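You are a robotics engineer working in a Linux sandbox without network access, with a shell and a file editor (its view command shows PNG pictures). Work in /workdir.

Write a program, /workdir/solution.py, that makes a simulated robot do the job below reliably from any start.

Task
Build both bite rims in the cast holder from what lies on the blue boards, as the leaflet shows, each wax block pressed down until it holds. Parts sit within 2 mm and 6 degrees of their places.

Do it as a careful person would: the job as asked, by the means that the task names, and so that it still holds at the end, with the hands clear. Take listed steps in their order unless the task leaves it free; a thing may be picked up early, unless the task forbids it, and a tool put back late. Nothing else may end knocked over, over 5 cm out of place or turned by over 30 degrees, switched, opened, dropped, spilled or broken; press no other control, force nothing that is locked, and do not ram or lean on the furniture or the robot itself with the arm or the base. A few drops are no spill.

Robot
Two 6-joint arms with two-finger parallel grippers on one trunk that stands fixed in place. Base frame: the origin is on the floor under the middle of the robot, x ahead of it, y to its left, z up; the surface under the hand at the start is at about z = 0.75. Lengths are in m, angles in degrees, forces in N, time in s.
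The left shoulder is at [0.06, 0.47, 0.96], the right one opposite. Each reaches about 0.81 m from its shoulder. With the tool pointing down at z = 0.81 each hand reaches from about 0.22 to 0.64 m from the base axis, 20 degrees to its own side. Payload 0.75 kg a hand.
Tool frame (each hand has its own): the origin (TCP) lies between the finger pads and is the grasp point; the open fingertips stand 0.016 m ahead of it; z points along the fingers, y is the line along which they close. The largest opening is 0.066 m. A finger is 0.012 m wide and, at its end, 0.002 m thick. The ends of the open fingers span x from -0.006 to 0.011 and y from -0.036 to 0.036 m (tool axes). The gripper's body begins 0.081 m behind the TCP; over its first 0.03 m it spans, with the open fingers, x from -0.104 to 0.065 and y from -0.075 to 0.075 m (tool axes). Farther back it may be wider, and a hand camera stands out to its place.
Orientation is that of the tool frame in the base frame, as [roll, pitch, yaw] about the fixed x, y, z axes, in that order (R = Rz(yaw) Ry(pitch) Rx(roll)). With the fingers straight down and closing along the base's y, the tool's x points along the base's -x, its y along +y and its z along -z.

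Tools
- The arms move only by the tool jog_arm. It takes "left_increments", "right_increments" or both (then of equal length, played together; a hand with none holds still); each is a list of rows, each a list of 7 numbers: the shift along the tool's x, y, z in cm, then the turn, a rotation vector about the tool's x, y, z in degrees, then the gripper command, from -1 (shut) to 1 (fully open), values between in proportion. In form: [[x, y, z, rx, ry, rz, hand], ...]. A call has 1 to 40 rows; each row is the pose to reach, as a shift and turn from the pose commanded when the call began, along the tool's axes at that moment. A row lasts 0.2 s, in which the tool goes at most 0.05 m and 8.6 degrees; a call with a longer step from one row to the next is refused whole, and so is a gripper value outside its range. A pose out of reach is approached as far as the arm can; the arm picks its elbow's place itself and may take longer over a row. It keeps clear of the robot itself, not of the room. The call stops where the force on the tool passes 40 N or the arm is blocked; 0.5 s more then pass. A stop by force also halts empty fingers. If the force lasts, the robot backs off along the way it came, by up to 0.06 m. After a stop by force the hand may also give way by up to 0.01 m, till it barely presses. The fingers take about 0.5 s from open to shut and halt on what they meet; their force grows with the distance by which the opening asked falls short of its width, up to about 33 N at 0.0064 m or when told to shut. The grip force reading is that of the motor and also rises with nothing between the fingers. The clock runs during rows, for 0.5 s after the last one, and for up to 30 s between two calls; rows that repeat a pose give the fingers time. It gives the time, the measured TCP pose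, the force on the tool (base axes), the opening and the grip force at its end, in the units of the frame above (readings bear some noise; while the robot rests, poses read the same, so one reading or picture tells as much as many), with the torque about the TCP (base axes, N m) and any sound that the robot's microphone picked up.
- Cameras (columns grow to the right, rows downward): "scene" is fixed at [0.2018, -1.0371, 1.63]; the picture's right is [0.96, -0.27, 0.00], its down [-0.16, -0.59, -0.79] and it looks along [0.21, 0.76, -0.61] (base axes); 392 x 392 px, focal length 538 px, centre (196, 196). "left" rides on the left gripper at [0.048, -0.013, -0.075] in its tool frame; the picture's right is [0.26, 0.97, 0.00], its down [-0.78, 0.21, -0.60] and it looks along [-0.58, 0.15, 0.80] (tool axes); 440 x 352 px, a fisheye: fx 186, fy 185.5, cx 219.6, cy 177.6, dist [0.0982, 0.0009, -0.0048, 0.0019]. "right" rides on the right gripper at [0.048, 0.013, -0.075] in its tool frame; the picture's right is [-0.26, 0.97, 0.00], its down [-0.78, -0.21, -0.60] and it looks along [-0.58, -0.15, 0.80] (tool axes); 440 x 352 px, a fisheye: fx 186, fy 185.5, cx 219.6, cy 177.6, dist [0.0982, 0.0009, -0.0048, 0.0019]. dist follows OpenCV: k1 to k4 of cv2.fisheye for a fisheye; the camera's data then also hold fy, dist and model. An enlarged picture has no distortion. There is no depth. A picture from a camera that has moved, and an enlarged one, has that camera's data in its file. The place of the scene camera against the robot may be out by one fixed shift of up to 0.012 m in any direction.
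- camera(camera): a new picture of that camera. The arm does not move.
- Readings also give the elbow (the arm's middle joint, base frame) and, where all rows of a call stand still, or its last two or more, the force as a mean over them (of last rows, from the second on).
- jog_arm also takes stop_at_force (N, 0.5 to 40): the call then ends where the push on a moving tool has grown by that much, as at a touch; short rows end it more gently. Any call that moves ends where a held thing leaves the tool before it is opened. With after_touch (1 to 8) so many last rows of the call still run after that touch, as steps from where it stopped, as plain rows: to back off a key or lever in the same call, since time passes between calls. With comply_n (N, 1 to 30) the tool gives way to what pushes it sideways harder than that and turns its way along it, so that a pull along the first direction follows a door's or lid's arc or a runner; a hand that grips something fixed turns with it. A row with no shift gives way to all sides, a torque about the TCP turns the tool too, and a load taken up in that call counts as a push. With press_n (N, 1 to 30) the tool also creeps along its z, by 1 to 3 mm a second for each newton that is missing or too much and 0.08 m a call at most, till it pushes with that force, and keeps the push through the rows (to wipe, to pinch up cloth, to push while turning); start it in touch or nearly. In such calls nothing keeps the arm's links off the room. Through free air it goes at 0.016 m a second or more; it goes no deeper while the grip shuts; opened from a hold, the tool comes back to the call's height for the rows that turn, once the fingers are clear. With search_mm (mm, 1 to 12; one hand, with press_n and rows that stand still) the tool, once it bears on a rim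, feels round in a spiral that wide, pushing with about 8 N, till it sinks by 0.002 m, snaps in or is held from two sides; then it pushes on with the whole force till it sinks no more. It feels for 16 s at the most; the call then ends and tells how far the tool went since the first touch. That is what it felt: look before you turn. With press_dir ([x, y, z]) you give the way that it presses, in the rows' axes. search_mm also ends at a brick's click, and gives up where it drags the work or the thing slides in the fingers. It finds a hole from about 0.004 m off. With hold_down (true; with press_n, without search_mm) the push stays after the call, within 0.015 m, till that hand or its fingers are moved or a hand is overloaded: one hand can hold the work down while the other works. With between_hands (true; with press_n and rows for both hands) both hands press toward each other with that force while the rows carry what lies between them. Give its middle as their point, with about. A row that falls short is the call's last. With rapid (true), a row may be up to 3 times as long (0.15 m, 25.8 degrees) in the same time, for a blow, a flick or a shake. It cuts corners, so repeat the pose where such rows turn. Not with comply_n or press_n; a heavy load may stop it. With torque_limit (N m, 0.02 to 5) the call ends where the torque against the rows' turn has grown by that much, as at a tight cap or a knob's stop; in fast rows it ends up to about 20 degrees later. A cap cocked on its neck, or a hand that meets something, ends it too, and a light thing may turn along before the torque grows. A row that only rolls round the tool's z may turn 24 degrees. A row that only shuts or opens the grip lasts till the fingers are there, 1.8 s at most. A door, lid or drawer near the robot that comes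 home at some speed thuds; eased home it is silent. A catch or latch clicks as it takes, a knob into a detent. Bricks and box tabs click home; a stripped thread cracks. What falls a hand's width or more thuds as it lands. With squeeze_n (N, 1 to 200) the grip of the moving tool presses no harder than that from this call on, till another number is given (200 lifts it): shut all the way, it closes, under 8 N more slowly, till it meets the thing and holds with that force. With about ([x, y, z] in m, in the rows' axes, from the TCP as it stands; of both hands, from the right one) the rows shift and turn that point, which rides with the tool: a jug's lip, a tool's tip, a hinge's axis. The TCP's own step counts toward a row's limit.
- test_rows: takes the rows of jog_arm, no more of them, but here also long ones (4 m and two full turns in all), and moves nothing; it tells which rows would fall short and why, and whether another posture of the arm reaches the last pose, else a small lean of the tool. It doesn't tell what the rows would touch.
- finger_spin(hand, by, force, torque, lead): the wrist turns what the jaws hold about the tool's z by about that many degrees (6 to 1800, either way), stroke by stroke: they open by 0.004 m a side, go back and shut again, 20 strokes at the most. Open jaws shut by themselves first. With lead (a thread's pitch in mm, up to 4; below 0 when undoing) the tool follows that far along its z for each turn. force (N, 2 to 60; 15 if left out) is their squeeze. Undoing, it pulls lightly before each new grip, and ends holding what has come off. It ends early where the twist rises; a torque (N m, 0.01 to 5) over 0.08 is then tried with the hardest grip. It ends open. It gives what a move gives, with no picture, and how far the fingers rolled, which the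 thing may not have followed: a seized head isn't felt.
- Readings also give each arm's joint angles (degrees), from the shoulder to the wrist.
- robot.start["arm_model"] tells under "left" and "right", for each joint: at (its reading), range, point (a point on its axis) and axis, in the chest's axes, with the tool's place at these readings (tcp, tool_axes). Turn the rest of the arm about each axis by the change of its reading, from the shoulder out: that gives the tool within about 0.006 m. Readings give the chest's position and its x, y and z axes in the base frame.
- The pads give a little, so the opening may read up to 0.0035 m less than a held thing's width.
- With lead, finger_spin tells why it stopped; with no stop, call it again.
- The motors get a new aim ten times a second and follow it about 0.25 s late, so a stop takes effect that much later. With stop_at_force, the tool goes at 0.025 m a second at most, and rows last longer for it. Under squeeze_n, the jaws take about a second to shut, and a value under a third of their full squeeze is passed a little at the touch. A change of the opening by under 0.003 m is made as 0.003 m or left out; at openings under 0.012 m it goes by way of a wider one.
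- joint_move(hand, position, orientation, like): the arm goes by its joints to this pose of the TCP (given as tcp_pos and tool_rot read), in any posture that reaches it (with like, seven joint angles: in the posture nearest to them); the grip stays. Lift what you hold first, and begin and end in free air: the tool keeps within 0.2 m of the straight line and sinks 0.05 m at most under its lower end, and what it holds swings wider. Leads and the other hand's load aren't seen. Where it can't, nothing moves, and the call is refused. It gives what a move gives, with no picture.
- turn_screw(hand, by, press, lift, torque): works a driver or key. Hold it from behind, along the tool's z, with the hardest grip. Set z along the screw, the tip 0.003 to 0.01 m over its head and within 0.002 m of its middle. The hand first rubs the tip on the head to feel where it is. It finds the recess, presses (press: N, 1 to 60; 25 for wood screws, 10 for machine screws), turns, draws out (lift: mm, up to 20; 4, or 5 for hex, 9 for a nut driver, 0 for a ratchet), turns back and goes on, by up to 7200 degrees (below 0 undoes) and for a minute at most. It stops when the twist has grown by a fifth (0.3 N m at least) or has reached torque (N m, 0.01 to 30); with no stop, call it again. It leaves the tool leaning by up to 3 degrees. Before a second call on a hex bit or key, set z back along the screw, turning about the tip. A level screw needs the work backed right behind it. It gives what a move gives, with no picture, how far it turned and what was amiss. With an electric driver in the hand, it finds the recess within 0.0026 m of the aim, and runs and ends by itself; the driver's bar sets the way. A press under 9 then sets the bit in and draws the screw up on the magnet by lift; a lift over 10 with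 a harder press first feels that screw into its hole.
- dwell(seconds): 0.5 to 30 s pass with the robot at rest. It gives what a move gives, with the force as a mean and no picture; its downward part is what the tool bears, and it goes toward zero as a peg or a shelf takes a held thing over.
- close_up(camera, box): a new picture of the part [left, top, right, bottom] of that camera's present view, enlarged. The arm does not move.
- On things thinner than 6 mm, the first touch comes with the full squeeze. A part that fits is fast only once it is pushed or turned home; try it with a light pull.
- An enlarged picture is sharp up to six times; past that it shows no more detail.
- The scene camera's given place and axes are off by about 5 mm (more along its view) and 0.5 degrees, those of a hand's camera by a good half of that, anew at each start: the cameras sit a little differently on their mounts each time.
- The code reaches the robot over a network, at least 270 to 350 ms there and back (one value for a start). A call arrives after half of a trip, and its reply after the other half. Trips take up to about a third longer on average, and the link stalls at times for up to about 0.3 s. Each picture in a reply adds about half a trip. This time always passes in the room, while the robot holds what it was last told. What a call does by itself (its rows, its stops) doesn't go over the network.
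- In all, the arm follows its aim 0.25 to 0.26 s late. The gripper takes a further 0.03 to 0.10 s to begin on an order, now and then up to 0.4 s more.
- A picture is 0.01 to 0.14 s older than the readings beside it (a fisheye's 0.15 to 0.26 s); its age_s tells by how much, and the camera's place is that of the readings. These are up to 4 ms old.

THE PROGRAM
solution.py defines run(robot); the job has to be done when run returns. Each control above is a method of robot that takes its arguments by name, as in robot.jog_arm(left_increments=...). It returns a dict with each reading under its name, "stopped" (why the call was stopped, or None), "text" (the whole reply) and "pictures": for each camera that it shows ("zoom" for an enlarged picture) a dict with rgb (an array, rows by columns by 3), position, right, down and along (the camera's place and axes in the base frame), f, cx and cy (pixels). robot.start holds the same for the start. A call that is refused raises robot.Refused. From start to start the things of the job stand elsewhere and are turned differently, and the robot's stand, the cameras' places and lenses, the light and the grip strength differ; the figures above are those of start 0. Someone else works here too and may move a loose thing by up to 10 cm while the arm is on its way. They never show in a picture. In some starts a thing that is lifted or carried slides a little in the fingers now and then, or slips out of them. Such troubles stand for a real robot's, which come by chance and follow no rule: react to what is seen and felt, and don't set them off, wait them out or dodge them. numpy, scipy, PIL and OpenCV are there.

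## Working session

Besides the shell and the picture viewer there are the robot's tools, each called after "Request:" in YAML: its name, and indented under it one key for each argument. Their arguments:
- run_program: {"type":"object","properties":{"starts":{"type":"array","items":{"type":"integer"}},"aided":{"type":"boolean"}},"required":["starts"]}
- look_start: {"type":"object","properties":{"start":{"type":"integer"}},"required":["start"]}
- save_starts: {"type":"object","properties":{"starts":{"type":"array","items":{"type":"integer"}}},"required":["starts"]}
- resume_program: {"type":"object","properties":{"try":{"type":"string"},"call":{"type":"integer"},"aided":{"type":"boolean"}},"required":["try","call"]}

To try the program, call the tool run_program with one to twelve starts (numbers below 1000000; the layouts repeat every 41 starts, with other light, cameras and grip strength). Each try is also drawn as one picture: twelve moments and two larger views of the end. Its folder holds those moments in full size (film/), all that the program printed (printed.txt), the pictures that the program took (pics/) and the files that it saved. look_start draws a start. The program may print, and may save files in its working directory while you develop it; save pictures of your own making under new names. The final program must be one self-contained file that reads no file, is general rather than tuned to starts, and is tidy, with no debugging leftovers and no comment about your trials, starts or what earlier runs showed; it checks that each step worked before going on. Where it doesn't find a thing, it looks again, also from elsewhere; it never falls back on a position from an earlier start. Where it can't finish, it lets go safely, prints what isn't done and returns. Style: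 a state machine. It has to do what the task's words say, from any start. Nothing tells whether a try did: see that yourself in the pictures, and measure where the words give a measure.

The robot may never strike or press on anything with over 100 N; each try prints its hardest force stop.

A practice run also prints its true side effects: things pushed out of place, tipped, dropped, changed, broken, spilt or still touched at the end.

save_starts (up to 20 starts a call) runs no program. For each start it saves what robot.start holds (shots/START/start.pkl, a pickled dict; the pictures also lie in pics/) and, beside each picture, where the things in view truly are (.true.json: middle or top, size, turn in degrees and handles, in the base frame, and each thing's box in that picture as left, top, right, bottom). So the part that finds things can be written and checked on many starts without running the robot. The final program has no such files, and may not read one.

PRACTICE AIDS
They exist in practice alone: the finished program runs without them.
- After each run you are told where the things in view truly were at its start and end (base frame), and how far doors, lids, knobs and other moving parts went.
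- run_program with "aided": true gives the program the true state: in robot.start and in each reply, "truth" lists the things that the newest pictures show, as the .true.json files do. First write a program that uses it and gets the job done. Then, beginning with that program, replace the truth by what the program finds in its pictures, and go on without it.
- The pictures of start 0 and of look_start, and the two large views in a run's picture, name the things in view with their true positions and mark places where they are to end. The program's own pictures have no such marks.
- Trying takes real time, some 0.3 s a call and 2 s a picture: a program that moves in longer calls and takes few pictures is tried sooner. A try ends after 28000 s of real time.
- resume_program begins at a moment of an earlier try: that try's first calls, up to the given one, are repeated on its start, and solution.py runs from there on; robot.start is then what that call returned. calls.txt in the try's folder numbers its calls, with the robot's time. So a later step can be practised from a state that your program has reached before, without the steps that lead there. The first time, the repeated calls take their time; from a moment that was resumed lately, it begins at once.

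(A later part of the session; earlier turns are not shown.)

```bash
        bodies = {thing: Body(thing.shape, eye @ thing.T, fixed=True) for thing in self.known()
                  if np.linalg.norm(thing.middle() - part.middle()) < 0.15 or thing is holder or thing is base}
        links = [Link(None, bodies[part], bodies[part].T, doubt)]
        carriers = [part]
        if at_holder:
            links.append(Link(None, bodies[holder], bodies[holder].T, within([3, 3, 0.7], [0.2, 0.2, 2])))
            if base is not holder:
                carriers.append(base)
                links.append(Link(bodies[holder], bodies[base], base.nominal(), within([1, 1, 0.15], [0.2, 0.2, 1.5])))
        links += [Link(bodies[carrier], bodies[block], block.offset, within([0.3, 0.3, 0.15], 0.4))
                  for carrier in carriers for block in self.riders(carrier) if block.wax and block in bodies]
        for link in links:
            link.body.fixed = False
        fit([picture], [arm.fingers(), *bodies.values()], links, widths)
        return {thing: body for thing, body in bodies.items() if not body.fixed}

    def adopt(self, picture, part, bodies):
        """Takes over the poses that `track` found."""
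        if self.holder in bodies:
            self.move(self.holder, picture.T @ bodies[self.holder].T)
        if part.base in bodies and part.base is not self.holder:
            part.base.T = picture.T @ bodies[part.base].T
            self.fix(part.base)
        self.move(part, picture.T @ bodies[part].T)

    def scan(self, arm, centre, shapes):
        """Searches the bench about a point for loose parts of these shapes. Returns (rating, shape, pose) of each."""
        overview, finds = arm.close_up(around(centre, 0.12)), []
        self.floor.add(overview, arm.fingers())
        for shape in shapes:
            enough, middle = CONVINCING[shape.paint[0]], centre + (shape.middle[2] + 3 * MM) * UP
            for rating, T in sight_part(shape, arm, overview, middle, 0.13):
                spot = apply(T, shape.middle)
                if rating > 0.6 * enough and not self.taken(spot, shape):
                    finds += [(rating, shape, T) for rating, T in
                              sight_part(shape, arm, arm.close_up(around(spot, 0.035)), spot, 0.03) if rating > enough]
        return finds

    def taken(self, spot, shape):
        """Whether a known part of this paint already lies at a spot."""
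        return any(part.shape.paint[0] == shape.paint[0] and
                   part.shape.touches(apply(inv(part.T), [np.r_[spot[:2], part.corners()[:, 2].min()]]))[-1]
                   for part in self.parts if part.T is not None)

    def assign(self, finds):
        """Gives each part that is missing the best find of its shape; those far from the boards count less."""
        def merit(find):
            rating, shape, T = find
            return rating - 2 * max(self.floor.from_boards[self.floor.at(apply(T, shape.middle))] - 0.1, 0)

        for part in self.parts:
            for _, shape, T in sorted(finds, key=merit, reverse=True):
                if part.T is None and shape is part.shape and not self.taken(apply(T, shape.middle), shape):
                    self.move(part, T)
E
rm src/i_plan.py src/j_job.py
cat > src/j_plan.py <<'E'


# ------------------------------------------------------------------ planning

@functools.lru_cache(maxsize=None)
def hand_points(opening):
    """Points on the fingers, this many mm apart, and on the hand's body."""
    fingers = fingers_shape(opening).points
    fingers = fingers[(fingers[:, 2] > 0) | (np.arange(len(fingers)) % 5 == 0)]
    between = [(a + b) / 2 for a, b in itertools.combinations(BODY[BODY[:, 2] > -0.1], 2)]
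    return np.r_[fingers, BODY, np.unique(np.round(between, 3), axis=0)]


def posture_cost(arm, tools):
    """The cost of tool poses: for the arm's strain there and just above, the lean, and the hand's body being low."""
    lean = np.degrees(np.arctan2(-tools[..., 2, 0], -tools[..., 2, 2]))
    lowest = (tools[..., 2, :3] @ BODY.T).min(-1) + tools[..., 2, 3]
    cost = (strain(arm.joints(tools)) + strain(arm.joints(tools + pose(0.04 * UP) - np.eye(4)))) / 2
    cost = cost + ((lean + 6) / 22) ** 2 + 20 * ramp(lowest, TABLE + 0.018, TABLE + 0.002) ** 2
    return np.where((arm.sign * tools[..., 1, 3] > -0.25) & (lowest > TABLE + 0.002) & (abs(lean) < 65), cost, np.inf)


class Planner:
    """Chooses the hand and grip for a part, and a place to set it down on the way where one grip will not do."""

    STAGING_COST, SEAT_WEIGHT = 7, 1.5

    def __init__(self, arms, bench):
        self.arms, self.bench = arms, bench

    def crowding_cost(self, part, T, grips, play):
        """The cost of how near each grip, opened by `play`, comes to the bench and to other things."""
        floor = self.bench.floor
        points = np.array([apply(T @ grip.T, hand_points(round(min(grip.width + play, WIDEST) / MM)))
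                           for grip in grips])
        cells, height = floor.at(points), points[..., 2]
        underside = apply(T, part.shape.corners)[:, 2].min()
        ground = min((TABLE, TABLE + BOARD), key=lambda level: abs(level - underside))
        above = (height - floor.heights[cells]).min(1) + np.clip(ground - underside, -4 * MM, 4 * MM)
        cost = 30 * ramp(above, 1.5 * MM, -2.5 * MM)
        cost += 8 * ((points[..., 0] > T[0, 3] + 0.05) & (height < CRUISE) & (floor.bare[cells] == 0)).any(1)
        for other in self.bench.known():
            if other is not part and np.linalg.norm((other.T - T)[:3, 3]) < 0.3:
                cost += other.shape.touches(apply(inv(other.T), points)) @ [25, 2, 0.5]
        return cost

    def costs(self, part, T, holds, play):
        """The cost of each hold, an arm with a grip, with the part at T."""
        costs = np.array([posture_cost(arm, T @ grip.T) + grip.cost for arm, grip in holds])
        usable = np.flatnonzero(np.isfinite(costs))
        if len(usable):
            costs[usable] += self.crowding_cost(part, T, [holds[n][1] for n in usable], play)
        return costs

    def seat_costs(self, part, holds):
        """The cost of seating the part with each hold, for each of the poses that its place allows."""
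        goals = part.twins(self.bench.place_of(part))
        return self.SEAT_WEIGHT * np.array([self.costs(part, T, holds, 7 * MM) for T in goals])

    def options(self, part, toppled):
        """All holds, the poses in which to set the part down, and the least cost of finishing from each of both."""
        holds = list(itertools.product(self.arms, part.rolling_grips + part.grips if toppled else part.grips))
        stances = []
        for R, yaw in itertools.product([np.eye(3), *part.rolls] if toppled else [np.eye(3)], range(0, 360, 30)):
            corners = part.shape.corners @ (rot(2, yaw) @ R).T
            stances.append(pose(-np.r_[corners[:, :2].mean(0), corners[:, 2].min()], rot(2, yaw) @ R))
        spots = self.bench.floor.spots(np.linalg.norm((part.shape.high - part.shape.low)[:2]) / 2 + 10 * MM)
        spots = spots[::math.ceil(len(spots) * len(stances) / 2500) or 1]
        stages = np.array([shifted(stance, spot) for spot in spots for stance in stances]).reshape(-1, 4, 4)
        at_stage = np.array([posture_cost(arm, stages @ grip.T) + grip.cost for arm, grip in holds]).T
        from_hold = at_seat = self.seat_costs(part, holds).min(0)
        for _ in range(3):
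            from_stage = (at_stage + from_hold).min(1) + self.STAGING_COST
            from_hold = np.minimum(at_seat, (at_stage + from_stage[:, None]).min(0, initial=np.inf))
        return holds, from_hold, stages, from_stage

    def choose_hold(self, part, present=None):
        holds, from_hold, _, _ = self.options(part, tilt_of(part.T) > 50)
        costs = self.costs(part, part.T, holds, 12 * MM) + from_hold - [2 * (hold == present) for hold in holds]
        if not np.isfinite(costs.min()):
            raise Setback(f"no hand can bring the {part.name} to its place")
        return holds[costs.argmin()]

    def choose_stage(self, part, hold, forced=False):
        """Where to set a held part down, or None if it is best seated as it is held."""
        arm, grip = hold
        _, _, stages, from_stage = self.options(part, tilt_of(part.T) > 50)
        costs = posture_cost(arm, stages @ grip.T) + grip.cost + from_stage
        best, least = None, np.inf if forced else self.seat_costs(part, [hold]).min()
        for n in np.argsort(costs)[:300]:
            if costs[n] < least:
                cost = costs[n] + self.crowding_cost(part, stages[n], [grip], 12 * MM)[0] + self.overlap(part, stages[n])
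                best, least = (stages[n], cost) if cost < least else (best, least)
        if not np.isfinite(least):
            raise Setback(f"there is no place to bring the {part.name}")
        return best

    def overlap(self, part, T):
        """The cost of setting a part down so near to others that a hand may not get at it again."""
        middle = apply(T, part.shape.middle)
        gaps = [np.linalg.norm((apply(other.T, other.shape.points) - middle)[:, :2], axis=1).min()
                for other in self.bench.known() if other is not part]
        gap = min(gaps) - np.linalg.norm((part.shape.high - part.shape.low)[:2]) / 2
        return np.inf if gap < 6 * MM else 4 * ramp(gap, 0.025, 6 * MM)
E
cat > src/k_job.py <<'E'


# ------------------------------------------------------------------ the job

HOLDER_VIEWS = ((0.21, 0, 0), (0.19, -70, 15), (0.21, -140, -12), (0.2, 140, 15), (0.19, 70, -18))
SURVEY = ((0.59, 0.08), (0.43, 0.08), (0.27, 0.08), (0.27, 0.28), (0.43, 0.28), (0.59, 0.28),
          (0.59, 0.48), (0.43, 0.48), (0.27, 0.48))
SEEN_WELL = 0.35
PATIENCE = 8


class Job:
    """The state machine. Each state is a method that returns the next one, or raises a Setback."""

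    def __init__(self, robot):
        self.robot = robot
        self.arms = [Arm(robot, side) for side in ("left", "right")]
        self.bench = Bench()
        self.planner = Planner(self.arms, self.bench)
        self.arm, self.part, self.grip, self.held = self.arms[0], None, None, None
        self.setbacks = collections.Counter()

    def run(self):
        state = self.prepare
        while state:
            try:
                state = state()
            except (Setback, self.robot.Refused) as trouble:
                print(f"Setback in {state.__name__}: {trouble}")
                self.setbacks[self.part] += 1
                if state == self.give_up:
                    break
                state = self.recover if self.setbacks[self.part] <= PATIENCE else self.give_up
        missing = [part.name for part in self.bench.parts if part.offset is None]
        print("Not done: " + ", ".join(missing) if missing else "Both bite rims are built.")

    # -- steps that several states share

    def use(self, arm):
        if arm is not self.arm:
            self.arm.park()
        self.arm = arm

    def load(self):
        return np.zeros((0, 3)) if self.held is None else apply(self.held, self.part.shape.corners)

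    def look_from(self, target, distance, spin=0, sway=0):
        """Brings the camera to a view of the target, if this arm can."""
        T = self.arm.view(target, distance, spin, sway)
        if T is not None:
            self.arm.travel(T, self.load())
        return T is not None

    def nearest_arm(self, point):
        return min(self.arms, key=lambda arm: np.linalg.norm(arm.shoulder[:3, 3] - point))

    def feel(self):
        """Brings the pose of the held part up to date."""
        if self.held is not None:
            self.bench.move(self.part, self.arm.tool() @ self.held)

    def observe(self, doubt, widths=FINE, at_holder=False, rolls=()):
        """Takes a picture of the present part and corrects its pose, and those of its base and the holder if asked."""
        arm, part, bench = self.arm, self.part, self.bench
        self.feel()
        focus = part.corners()
        if at_holder:
            focus = np.r_[focus, around(apply(bench.holder.T, [np.sign(part.nominal()[0, 3]) * POCKET * MM, 0, 0.015]), 0.03)]
        picture, start, fits = arm.close_up(focus), part.T, []
        for R in (np.eye(3), *rolls):
            part.T = start @ pose(part.shape.middle, R) @ pose(-part.shape.middle)
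            fits.append(bench.track(arm, picture, part, doubt, widths, at_holder))
        part.T, bodies = start, max(fits, key=lambda bodies: bodies[part].score)
        self.scores = [body.score for body in bodies.values()] + [f[part].score for f in fits[:4 * bool(rolls)]]
        for thing in (part, bench.holder, part.base):
            if thing in bodies and bodies[thing].score < SEEN_WELL:
                raise Setback(f"the {thing.name} is not where it was expected")
        bench.adopt(picture, part, bodies)
        if self.held is not None:
            self.held = inv(arm.tool()) @ part.T

    def bring(self, T, height, tolerance=None):
        """Moves the held part straight to a height (mm) above a pose."""
        goal = shifted(T @ inv(self.held), height * MM * UP)
        self.arm.slide(goal)
        if tolerance:
            self.arm.settle(goal, apply(self.held, self.part.shape.middle), tolerance)
        self.feel()

    def let_go(self):
        self.feel()
        self.held = None
        self.arm.grip(self.grip.width + 9 * MM)
        self.arm.slide(shifted(self.arm.tool(), 0.045 * UP))

    # -- states: getting to know the bench

    def prepare(self):
        for arm in self.arms:
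            arm.sync()
            arm.park()
        return self.calibrate

    def calibrate(self):
        sightings, centre = [], np.array([0.47, 0.03, TABLE])
        for arm in self.arms:
            self.use(arm)
            for view in HOLDER_VIEWS:
                found = self.look_from(centre, *view) and sight_holder(arm, centre)
                if found:
                    (wide, _), body = found
                    sightings.append(Sighting(arm, arm.q, wide, body.T))
                    centre = np.r_[(wide.T @ body.T)[:2, 3], TABLE]
            if sum(sighting.arm is arm for sighting in sightings) < 2:
                raise Setback(f"the {arm.side} camera has not found the holder")
        calibrate(self.arms, sightings)
        for sighting in sightings:
            sight_fingers(sighting)
        holder, self.misfits = calibrate(self.arms, sightings)
        if self.misfits.max() > 12:
            raise Setback("the views of the holder disagree")
        self.bench.move(self.bench.holder, holder)
        return self.survey

    def survey(self):
        bench, finds = self.bench, []
        shapes = list(dict.fromkeys(part.shape for part in bench.parts if part.T is None))
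        spin = (0, 60, -60)[self.setbacks[self.part] % 3]
        for arm in sorted(self.arms, key=lambda arm: arm is not self.arm):
            self.use(arm)
            arm.opening = WIDEST
            for x, y in SURVEY:
                centre = np.array([x, arm.sign * y, TABLE])
                if self.look_from(centre, 0.26, spin):
                    finds += bench.scan(arm, centre, shapes)
        self.finds = finds
        bench.assign(finds)
        return self.choose

    def search(self):
        """Looks for the present part around the place where it was last."""
        bench, part = self.bench, self.part
        if part.T is not None:
            centre, part.T = np.r_[part.middle()[:2], TABLE], None
            self.use(self.nearest_arm(centre))
            self.arm.opening = WIDEST
            for distance, spin in ((0.24, 0), (0.26, 90), (0.26, -90)):
                if part.T is None and self.look_from(centre, distance, spin):
                    bench.assign(bench.scan(self.arm, centre, [part.shape]))
        return self.survey if part.T is None else self.choose

    def review(self):
        """Finds the holder anew and sees whether all that was built is still in its place."""
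        bench, centre = self.bench, self.bench.holder.T[:3, 3]
        self.use(self.nearest_arm(centre))
        self.arm.opening = WIDEST
        for view in HOLDER_VIEWS:
            found = self.look_from(centre, *view) and sight_holder(self.arm, centre)
            if found:
                (wide, _), body = found
                bench.move(bench.holder, levelled(wide.T @ body.T, TABLE))
                return self.search
        raise Setback("the holder cannot be found")

    # -- states: putting one part on

    def choose(self):
        self.part = next((part for part in self.bench.parts if part.offset is None), None)
        self.grip = None
        if self.part is None:
            return self.finish
        if self.part.T is None:
            raise Setback(f"the {self.part.name} has not been found")
        return self.approach

    def approach(self):
        part = self.part
        for _ in range(3):
            hold = self.planner.choose_hold(part, (self.arm, self.grip))
            if hold == (self.arm, self.grip):
                break
            self.use(hold[0])
            self.grip = hold[1]
            self.arm.opening = min(self.grip.width + 14 * MM, WIDEST)
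            self.arm.travel(shifted(part.T @ self.grip.T, 0.05 * UP))
            self.observe(within(4, 6), ROUGH, rolls=part.rolls)
        return self.grasp

    def grasp(self):
        arm, part, grip = self.arm, self.part, self.grip
        arm.slide(shifted(part.T @ grip.T, 0.018 * UP))
        self.observe(within(1.5, 2))
        arm.settle(shifted(part.T @ grip.T, 0.018 * UP), tolerance=2)
        arm.slide(part.T @ grip.T)
        arm.settle(part.T @ grip.T, tolerance=1)
        arm.grip(0)
        if not -4 * MM < arm.width - grip.width < 2 * MM:
            raise Setback(f"the fingers have not closed on the {part.name}")
        self.held, arm.snapped = inv(arm.tool()) @ part.T, False
        arm.slide(shifted(arm.tool(), 0.03 * UP))
        self.observe(within(2, 4), ROUGH)
        return self.carry

    def carry(self):
        part, hold = self.part, (self.arm, Grip(inv(self.held), self.grip.width, self.grip.cost))
        stage = self.planner.choose_stage(part, hold)
        if stage is not None:
            return functools.wraps(self.set_down)(functools.partial(self.set_down, stage))
        self.held = part.twins(self.held)[self.planner.seat_costs(part, [hold]).argmin()]
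        self.arm.travel(shifted(self.bench.place_of(part) @ inv(self.held), 0.04 * UP), self.load())
        return self.align

    def set_down(self, stage):
        self.arm.travel(shifted(stage @ inv(self.held), 0.015 * UP), self.load())
        self.observe(within(2, 4), ROUGH)
        self.bring(stage, 4, 2)
        self.bring(stage, -1)
        self.let_go()
        self.grip = None
        self.observe(within(3, 5), ROUGH)
        return self.choose

    def align(self):
        part, bench = self.part, self.bench
        self.observe(within(2, 4), ROUGH, at_holder=True)
        for height in part.hovers:
            for attempt in range(4):
                self.bring(bench.place_of(part), height, 0.7 if height == part.hovers[-1] else 0.9)
                self.observe(within(0.6, 1.5), at_holder=True)
                across, up, turned = bench.miss(part)
                if across < 0.7 + 0.15 * attempt + 0.3 * (height != part.hovers[-1]) and turned < 2.5:
                    break
            else:
                raise Setback(f"the {part.name} cannot be brought over its place")
        return self.press if part.wax else self.lower

    def lower(self):
        arm, part = self.arm, self.part
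        self.bring(self.bench.place_of(part), 0)
        arm.press(apply(self.held, part.shape.middle), [4])
        self.feel()
        if self.bench.miss(part)[1] > 2.5:
            raise Setback(f"the {part.name} does not go down")
        return self.release

    def press(self):
        arm, part = self.arm, self.part
        arm.press(apply(self.held, part.shape.middle), [6, 10, 14, 19, 25])
        if not arm.snapped:
            raise Setback(f"the {part.name} does not take hold")
        return self.release

    def release(self):
        part, bench = self.part, self.bench
        self.let_go()
        self.observe(within(1, 2), at_holder=True)
        across, up, turned = bench.miss(part)
        if not self.arm.snapped and (across > 1.7 or up > 2.2 or turned > 4):
            raise Setback(f"the {part.name} is not in its place")
        bench.fix(part)
        return self.choose

    # -- states: setbacks and the end

    def recover(self):
        """Gets the hand clear, and takes the job up again from what there is to see."""
        arm, part = self.arm, self.part
        arm.sync()
        self.feel()
        if self.held is not None and arm.width > self.grip.width - 5 * MM:
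            arm.slide(shifted(arm.tool(), 0.025 * UP))
            if self.setbacks[part] % 3:
                return self.carry
            stage = self.planner.choose_stage(part, (arm, Grip(inv(self.held), self.grip.width, 0)), forced=True)
            return functools.wraps(self.set_down)(functools.partial(self.set_down, stage))
        if arm.opening == 0:
            arm.grip(self.grip.width + 9 * MM)
        self.held = None
        arm.slide(shifted(arm.tool(), max(CRUISE - apply(arm.tool(), TIP)[2], 0) * UP))
        return self.calibrate if self.bench.holder.T is None else self.search if part else self.survey

    def give_up(self):
        if self.held is not None:
            self.let_go()
        return self.finish

    def finish(self):
        self.arm.park()


def run(robot):
    Job(robot).run()
E
sed -i 's/^import functools/import collections\nimport functools/' src/0_head.py
python - <<'E'
p='/workdir/dev/hook.py';s=open(p).read()
i=s.index('def _wrap');j=s.index('_run=run')
s=s[:i]+'''def _wrap(cls,name,after):
    f=getattr(cls,name)
    def g(s,*a,**k):
        n=len(LOG)
        try: r=f(s,*a,**k)
        except Setback as x:
            if not getattr(x,'said',0): say('  XX',name,x,np.array(getattr(s,'scores',[]))*100 if name=='observe' else '',versus(s.part) if name=='observe' else '');x.said=1
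            raise
        after(s,r,len(LOG)-n,*a,**k);return r
    g.__name__=name;setattr(cls,name,g)
def _miss(b,p): return min((gap_between(np.eye(4),inv(b.place_of(p))@T,p.shape.middle) for T in p.twins(p.T)),key=lambda g:abs(g[3:]).sum())
def _obs(s,r,n,doubt,widths=None,at_holder=False,**k):
    b=s.bench
    say('    obs',(np.array(s.scores)*100).astype(int),versus(s.part),*(('miss',_miss(b,s.part),'H',versus(b.holder)[:20]) if at_holder else ()),*(('held',gap_between(np.eye(4),s.held@s.grip.T,TIP)) if s.held is not None and not at_holder else ()))
    A=(b.holder,*b.parts);NOTES.append(dict(n=len(LOG)-1,part=b.parts.index(s.part),T=[None if p.T is None else p.T.copy() for p in A],built=[p.offset is not None or p is b.holder for p in A],side=s.arm.side,errors=s.arm.errors.copy(),held=s.held,at_holder=at_holder))
_wrap(Job,'observe',_obs)
_wrap(Arm,'settle',lambda s,r,n,T,point=TIP,*a,**k:n and say('    settle',n,'calls',gap_between(T,s.tool(),point)))
_wrap(Arm,'grip',lambda s,r,n,o:say('    grip %.1f -> %.1f'%(o*1e3,s.width*1e3)))
_wrap(Arm,'press',lambda s,r,n,*a,**k:say('    press',n-1,[e['reply'].get(s.side+'_mean force') for e in LOG[-n:]][-2]))
_wrap(Planner,'choose_hold',lambda s,r,n,part,present=None:r!=present and say('  hold',part.name,r[0].side,'w %.0f'%(r[1].width*1e3),'lean %.0f'%np.degrees(np.arcsin(-(part.T@r[1].T)[2,0])),'q',r[0].joints(part.T@r[1].T)))
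_wrap(Planner,'choose_stage',lambda s,r,n,*a,**k:r is not None and say('  stage',r[:3,3]*1e3,'%.0f %.0f'%(yaw_of(r),tilt_of(r))))
_wrap(Job,'calibrate',lambda s,r,n:say('calibrated',s.misfits,versus(s.bench.holder)))
def _sv(s,r,n):
    for p in s.bench.parts: say('  found',p.name,None if p.T is None else p.middle()*1e3,' '.join('%.2f@%d,%d'%(v,*apply(T,p.shape.middle)[:2]*1e3) for v,sh,T in s.finds if sh is p.shape))
_wrap(Job,'survey',_sv)
for _n in('choose','approach','grasp','align','lower','press'): _wrap(Job,_n,lambda *a:0)
for _n in('search','recover','set_down','release'): _wrap(Job,_n,lambda s,r,n,*a,_n=_n:say('done',_n,s.part and s.part.name,s.part.middle()*1e3 if s.part and s.part.T is not None else None))
'''+s[j:]
open(p,'w').write(s)
p='/workdir/dev/plantest.py';s=open(p).read()
s=s.replace('j.holder','j.bench.holder').replace('j.parts','j.bench.parts').replace('j.floor','j.bench.floor').replace('f.finish()','f.update()')
s=s.replace("p.T=true_pose(t,p.shape)","p.T=true_pose(t,p.shape)\n        if t['tilt']>60: p.T=p.T@pose(p.shape.middle,rot(1,SIDE))@pose(-p.shape.middle)").replace("class R0","SIDE=int(os.environ.get('SIDE',90))\nclass R0")
s=s.replace('choose_hold(p,j.place_of(p))','choose_hold(p)').replace('choose_stage(p,j.place_of(p),(a,g))','choose_stage(p,(a,g))').replace("c,G=j.planner.seat_costs(p,j.place_of(p),[(a,g)]);o+=' e%d c%.0f'%(a.joints(G[0]@g.T)[2],c[0])","c=j.planner.seat_costs(p,[(a,g)]);o+=' e%d c%.0f'%(a.joints(p.twins(j.bench.place_of(p))[c.argmin()]@g.T)[2],c.min())")
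s=s.replace("p.offset=p.nominal();p.T=j.bench.holder.T@p.offset","p.offset=p.seat;p.T=p.base.T@p.offset").replace('-g.T[2,0]','-(p.T@g.T)[2,0]').replace("round(np.degrees(np.arcsin(-(p.T@g.T)[2,0]))))+(","round(np.degrees(np.arcsin(-(p.T@g.T)[2,0]))))+(")
open(p,'w').write(s)
E
cd dev; (python plantest.py 0 1 2 3 4 5 6 7 8 9 > /tmp/p1.txt &  python plantest.py 10 11 12 13 14 15 16 17 18 19 > /tmp/p2.txt; wait); cat /tmp/p1.txt /tmp/p2.txt; SIDE=-90 python plantest.py 2 10
```

```text
0  | l58:-32(9) e48 c4 | l55:-32 e48 c4 | r10:-24 e75 c1 | l10:-8 r10:-16 e74 c0 | r10:-8 e73 c0 | r58:16 e90 c2 | r55:-8 e83 c0 | r29:-24 e82 c4 | r10:-8 e64 c0 4s
1  | l57:-40 e54 c7 | l55:-8 r55:-32 e57 c3 | l10:-8 l10:-40 e57 c5 | l10:-8 r10:-32 e57 c2 | r10:-32 e63 c2 | r58:-24 e56 c5 | r55:-8 r55:-24 e56 c5 | r10:-24 e56 c4 | l10:-16 e42 c5 6s
2  | l58:-8 e97 c0 | l55:-8 e97 c0 | l10:-8 e87 c0 | l10:-8 e94 c0 | l10:-8 e91 c0 | l58:-8 e69 c0 | r55:-8 l55:-8 e69 c0 | r29:-6 l29:50(10) e111 c8 | r10:-32 e55 c3 7s
3  | l58:0 l58:-40 e50 c5 | l15:-32(4) e49 c9 | r10:-24 e51 c3 | l10:-32 e47 c5 | r10:-32 e44 c6 | r58:-16 e57 c1 | r55:-16 e57 c1 | r10:-24 e58 c1 | r10:-16 e62 c0 4s
4  | l58:8 r57:-16 e65 c3 | l55:-8 r15:-8 e62 c5 | l10:-8 r10:-16 e71 c0 | l10:-8 r10:-8 e56 c0 | r10:-24 e58 c2 | r58:-8 r58:-8 r57:-32 e54 c5 | r15:32(8) e44 c18 | r29:-32 e57 c5 | r29:-32 e40 c10 6s
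5  | l58:-8 l58:-40 e52 c5 | l15:-40(6) e50 c11 | l10:-8 l10:-32 e45 c7 | l10:-40(6) e47 c6 | r10:-24 l10:-32 e51 c3 | r58:-8 l58:-32(4) e68 c2 | r55:-8 l55:-40 e76 c4 | r10:-8 l10:-24 e55 c2 | r10:-8 l10:-16 e53 c1 7s
6  | l58:-24 l58:-16 l58:-16 l58:-16 | l55:-8 r55:-32 e50 c4 | l10:-8 l10:-40 e47 c6 | l10:-8 r10:-32 e47 c5 | l10:-8 r10:-32 e57 c2 | r58:-24 e58 c2 | r55:-24 e58 c2 | r10:-24 e55 c2 | r10:-24 e62 c2 7s
7  | l58:-16 e94 c0 | l55:-8 e94 c0 | l10:-16 e108 c1 | l10:-8 e100 c0 | l10:-8(30) e88 c0 | l58:-16 e63 c0 | r55:-8 l55:-8 e64 c0 | r10:-8 l10:-8 e72 c0 | l10:-8 e55 c1 5s
8  | l58:-16 e61 c0 | l55:-16 e61 c0 | l10:-8 e66 c0 | l10:-8 e60 c0 | l10:-16 e50 c3 | r57:-32 r58:-24 e62 c1 | r55:-24(9) e61 c1 | r10:-16 e40 c6 | r10:-16 e54 c1 4s
9  | l58:-8 l57:-32 e58 c4 | l15:-32(4) e62 c8 | l10:-32 e54 c3 | r10:-40(5) e43 c7 | l10:-8 r10:-32 e40 c7 | r58:-32 e53 c3 | r55:-32 e53 c3 | l10:-24 e46 c4 | r10:-32 e57 c3 5s
10  | l58:-24 e55 c1 | l55:-16 e47 c3 | r10:-24 e54 c2 | l10:-16 e54 c2 | l10:-32 e52 c4 | r57:-24(4) r58:-16 e59 c0 | r55:-16 e58 c0 | r10:-24 e61 c1 | r29:-6 r29:-6 r29:-6 r29:-6 8s
11  | l58:-8 e57 c0 | l55:-8 e57 c0 | l10:-8 e65 c0 | l10:-8 e61 c0 | l10:-40(4) e79 c4 | r58:-8 r58:-8 r58:-8 r58:-8 | l55:-32 e51 c3 | r10:-8 l10:-24 e50 c3 | r10:-32 e49 c4 5s
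12  | l58:-16 e56 c1 | l55:-16 e56 c1 | l10:-8 e55 c1 | l10:-16 e60 c1 | l10:-24 e56 c2 | r58:24 e42 c8 | r55:-32 e54 c3 | r10:-32 e44 c6 | r10:-24 e52 c2 5s
13  | l57:-8 e98 c2 | l55:-8 e94 c0 | l10:-8 e101 c0 | l10:-8 e88 c0 | l10:-8 e97 c0 | r57:-8 l57:-8 e115 c2 | r55:-8 l55:-16 e96 c0 | l10:-16 e91 c0 | r10:-32 e50 c4 4s
14  | l58:-8 l58:-8 l58:-8 l58:-8 | l15:32(6) e54 c10 | l10:-32 e49 c4 | l10:-8 r10:48(6) e43 c13 | r10:-40(5) e44 c7 | r58:-8 r58:-40 e55 c4 | r55:0 r55:0 r55:0 r55:0 | r10:-32 e40 c8 | r10:-32 e47 c6 6s
15  | l58:-24(9) e54 c2 | l55:-8 l55:-16 e41 c5 | l10:-16 e48 c3 | l10:-24 e58 c2 | l10:-24 e43 c6 | r58:-32 e38 c8 | r55:8 r55:-40 e47 c6 | r10:8 l10:-40 e43 c7 | r29:-40 e51 c7 6s
16  | l58:-8 e61 c0 | l55:-8 e61 c0 | l10:-8 e71 c0 | l10:-8 e66 c0 | l10:-16 e57 c1 | r58:-16 e64 c0 | r55:-40 e85 c4 | r10:-16 e57 c1 | r10:-8 e56 c0 4s
17  | l57:-16 e54 c3 | l55:-24 e60 c1 | l10:-16 e61 c0 | l10:-24 e50 c3 | l10:-16 e56 c1 | r57:16 e45 c8 | r55:32 e76 c4 | r10:-32 e74 c2 | l10:-8 e73 c0 4s
18  | l58:16 e61 c2 | l55:16 e60 c2 | l10:-24 e68 c2 | l10:16 e58 c2 | l10:16 e56 c2 | r58:-16 e72 c0 | r55:32 e67 c4 | r10:-8 e66 c0 | r10:-8 e80 c0 4s
19  | r58:32 e55 c6 | l55:-24 r55:32 e55 c5 | l10:-8 l10:-32 e59 c3 | l10:8 r10:40(4) e64 c8 | l10:-16 l10:-8 l10:-8 l10:-8 | r58:-40 e60 c4 | r55:32(5) e45 c8 | r10:-32 e49 c6 | r10:-40 e56 c4 7s
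2  | l58:-8 e97 c0 | l55:-8 e97 c0 | l10:-8 e87 c0 | l10:-8 e94 c0 | l10:-8 e91 c0 | l58:-8 e69 c0 | r55:-8 l55:-8 e61 c0 | r29:-34 l10:-32 e81 c2 | r10:-32 e55 c3 7s
10  | l58:-24 e55 c1 | l55:-16 e47 c3 | r10:-24 e54 c2 | l10:-16 e54 c2 | l10:-32 e52 c4 | r57:-24(4) r58:-16 e59 c0 | r55:-16 e58 c0 | r10:-24 e61 c1 | r29:-34 r10:-8 e51 c1 5s
```

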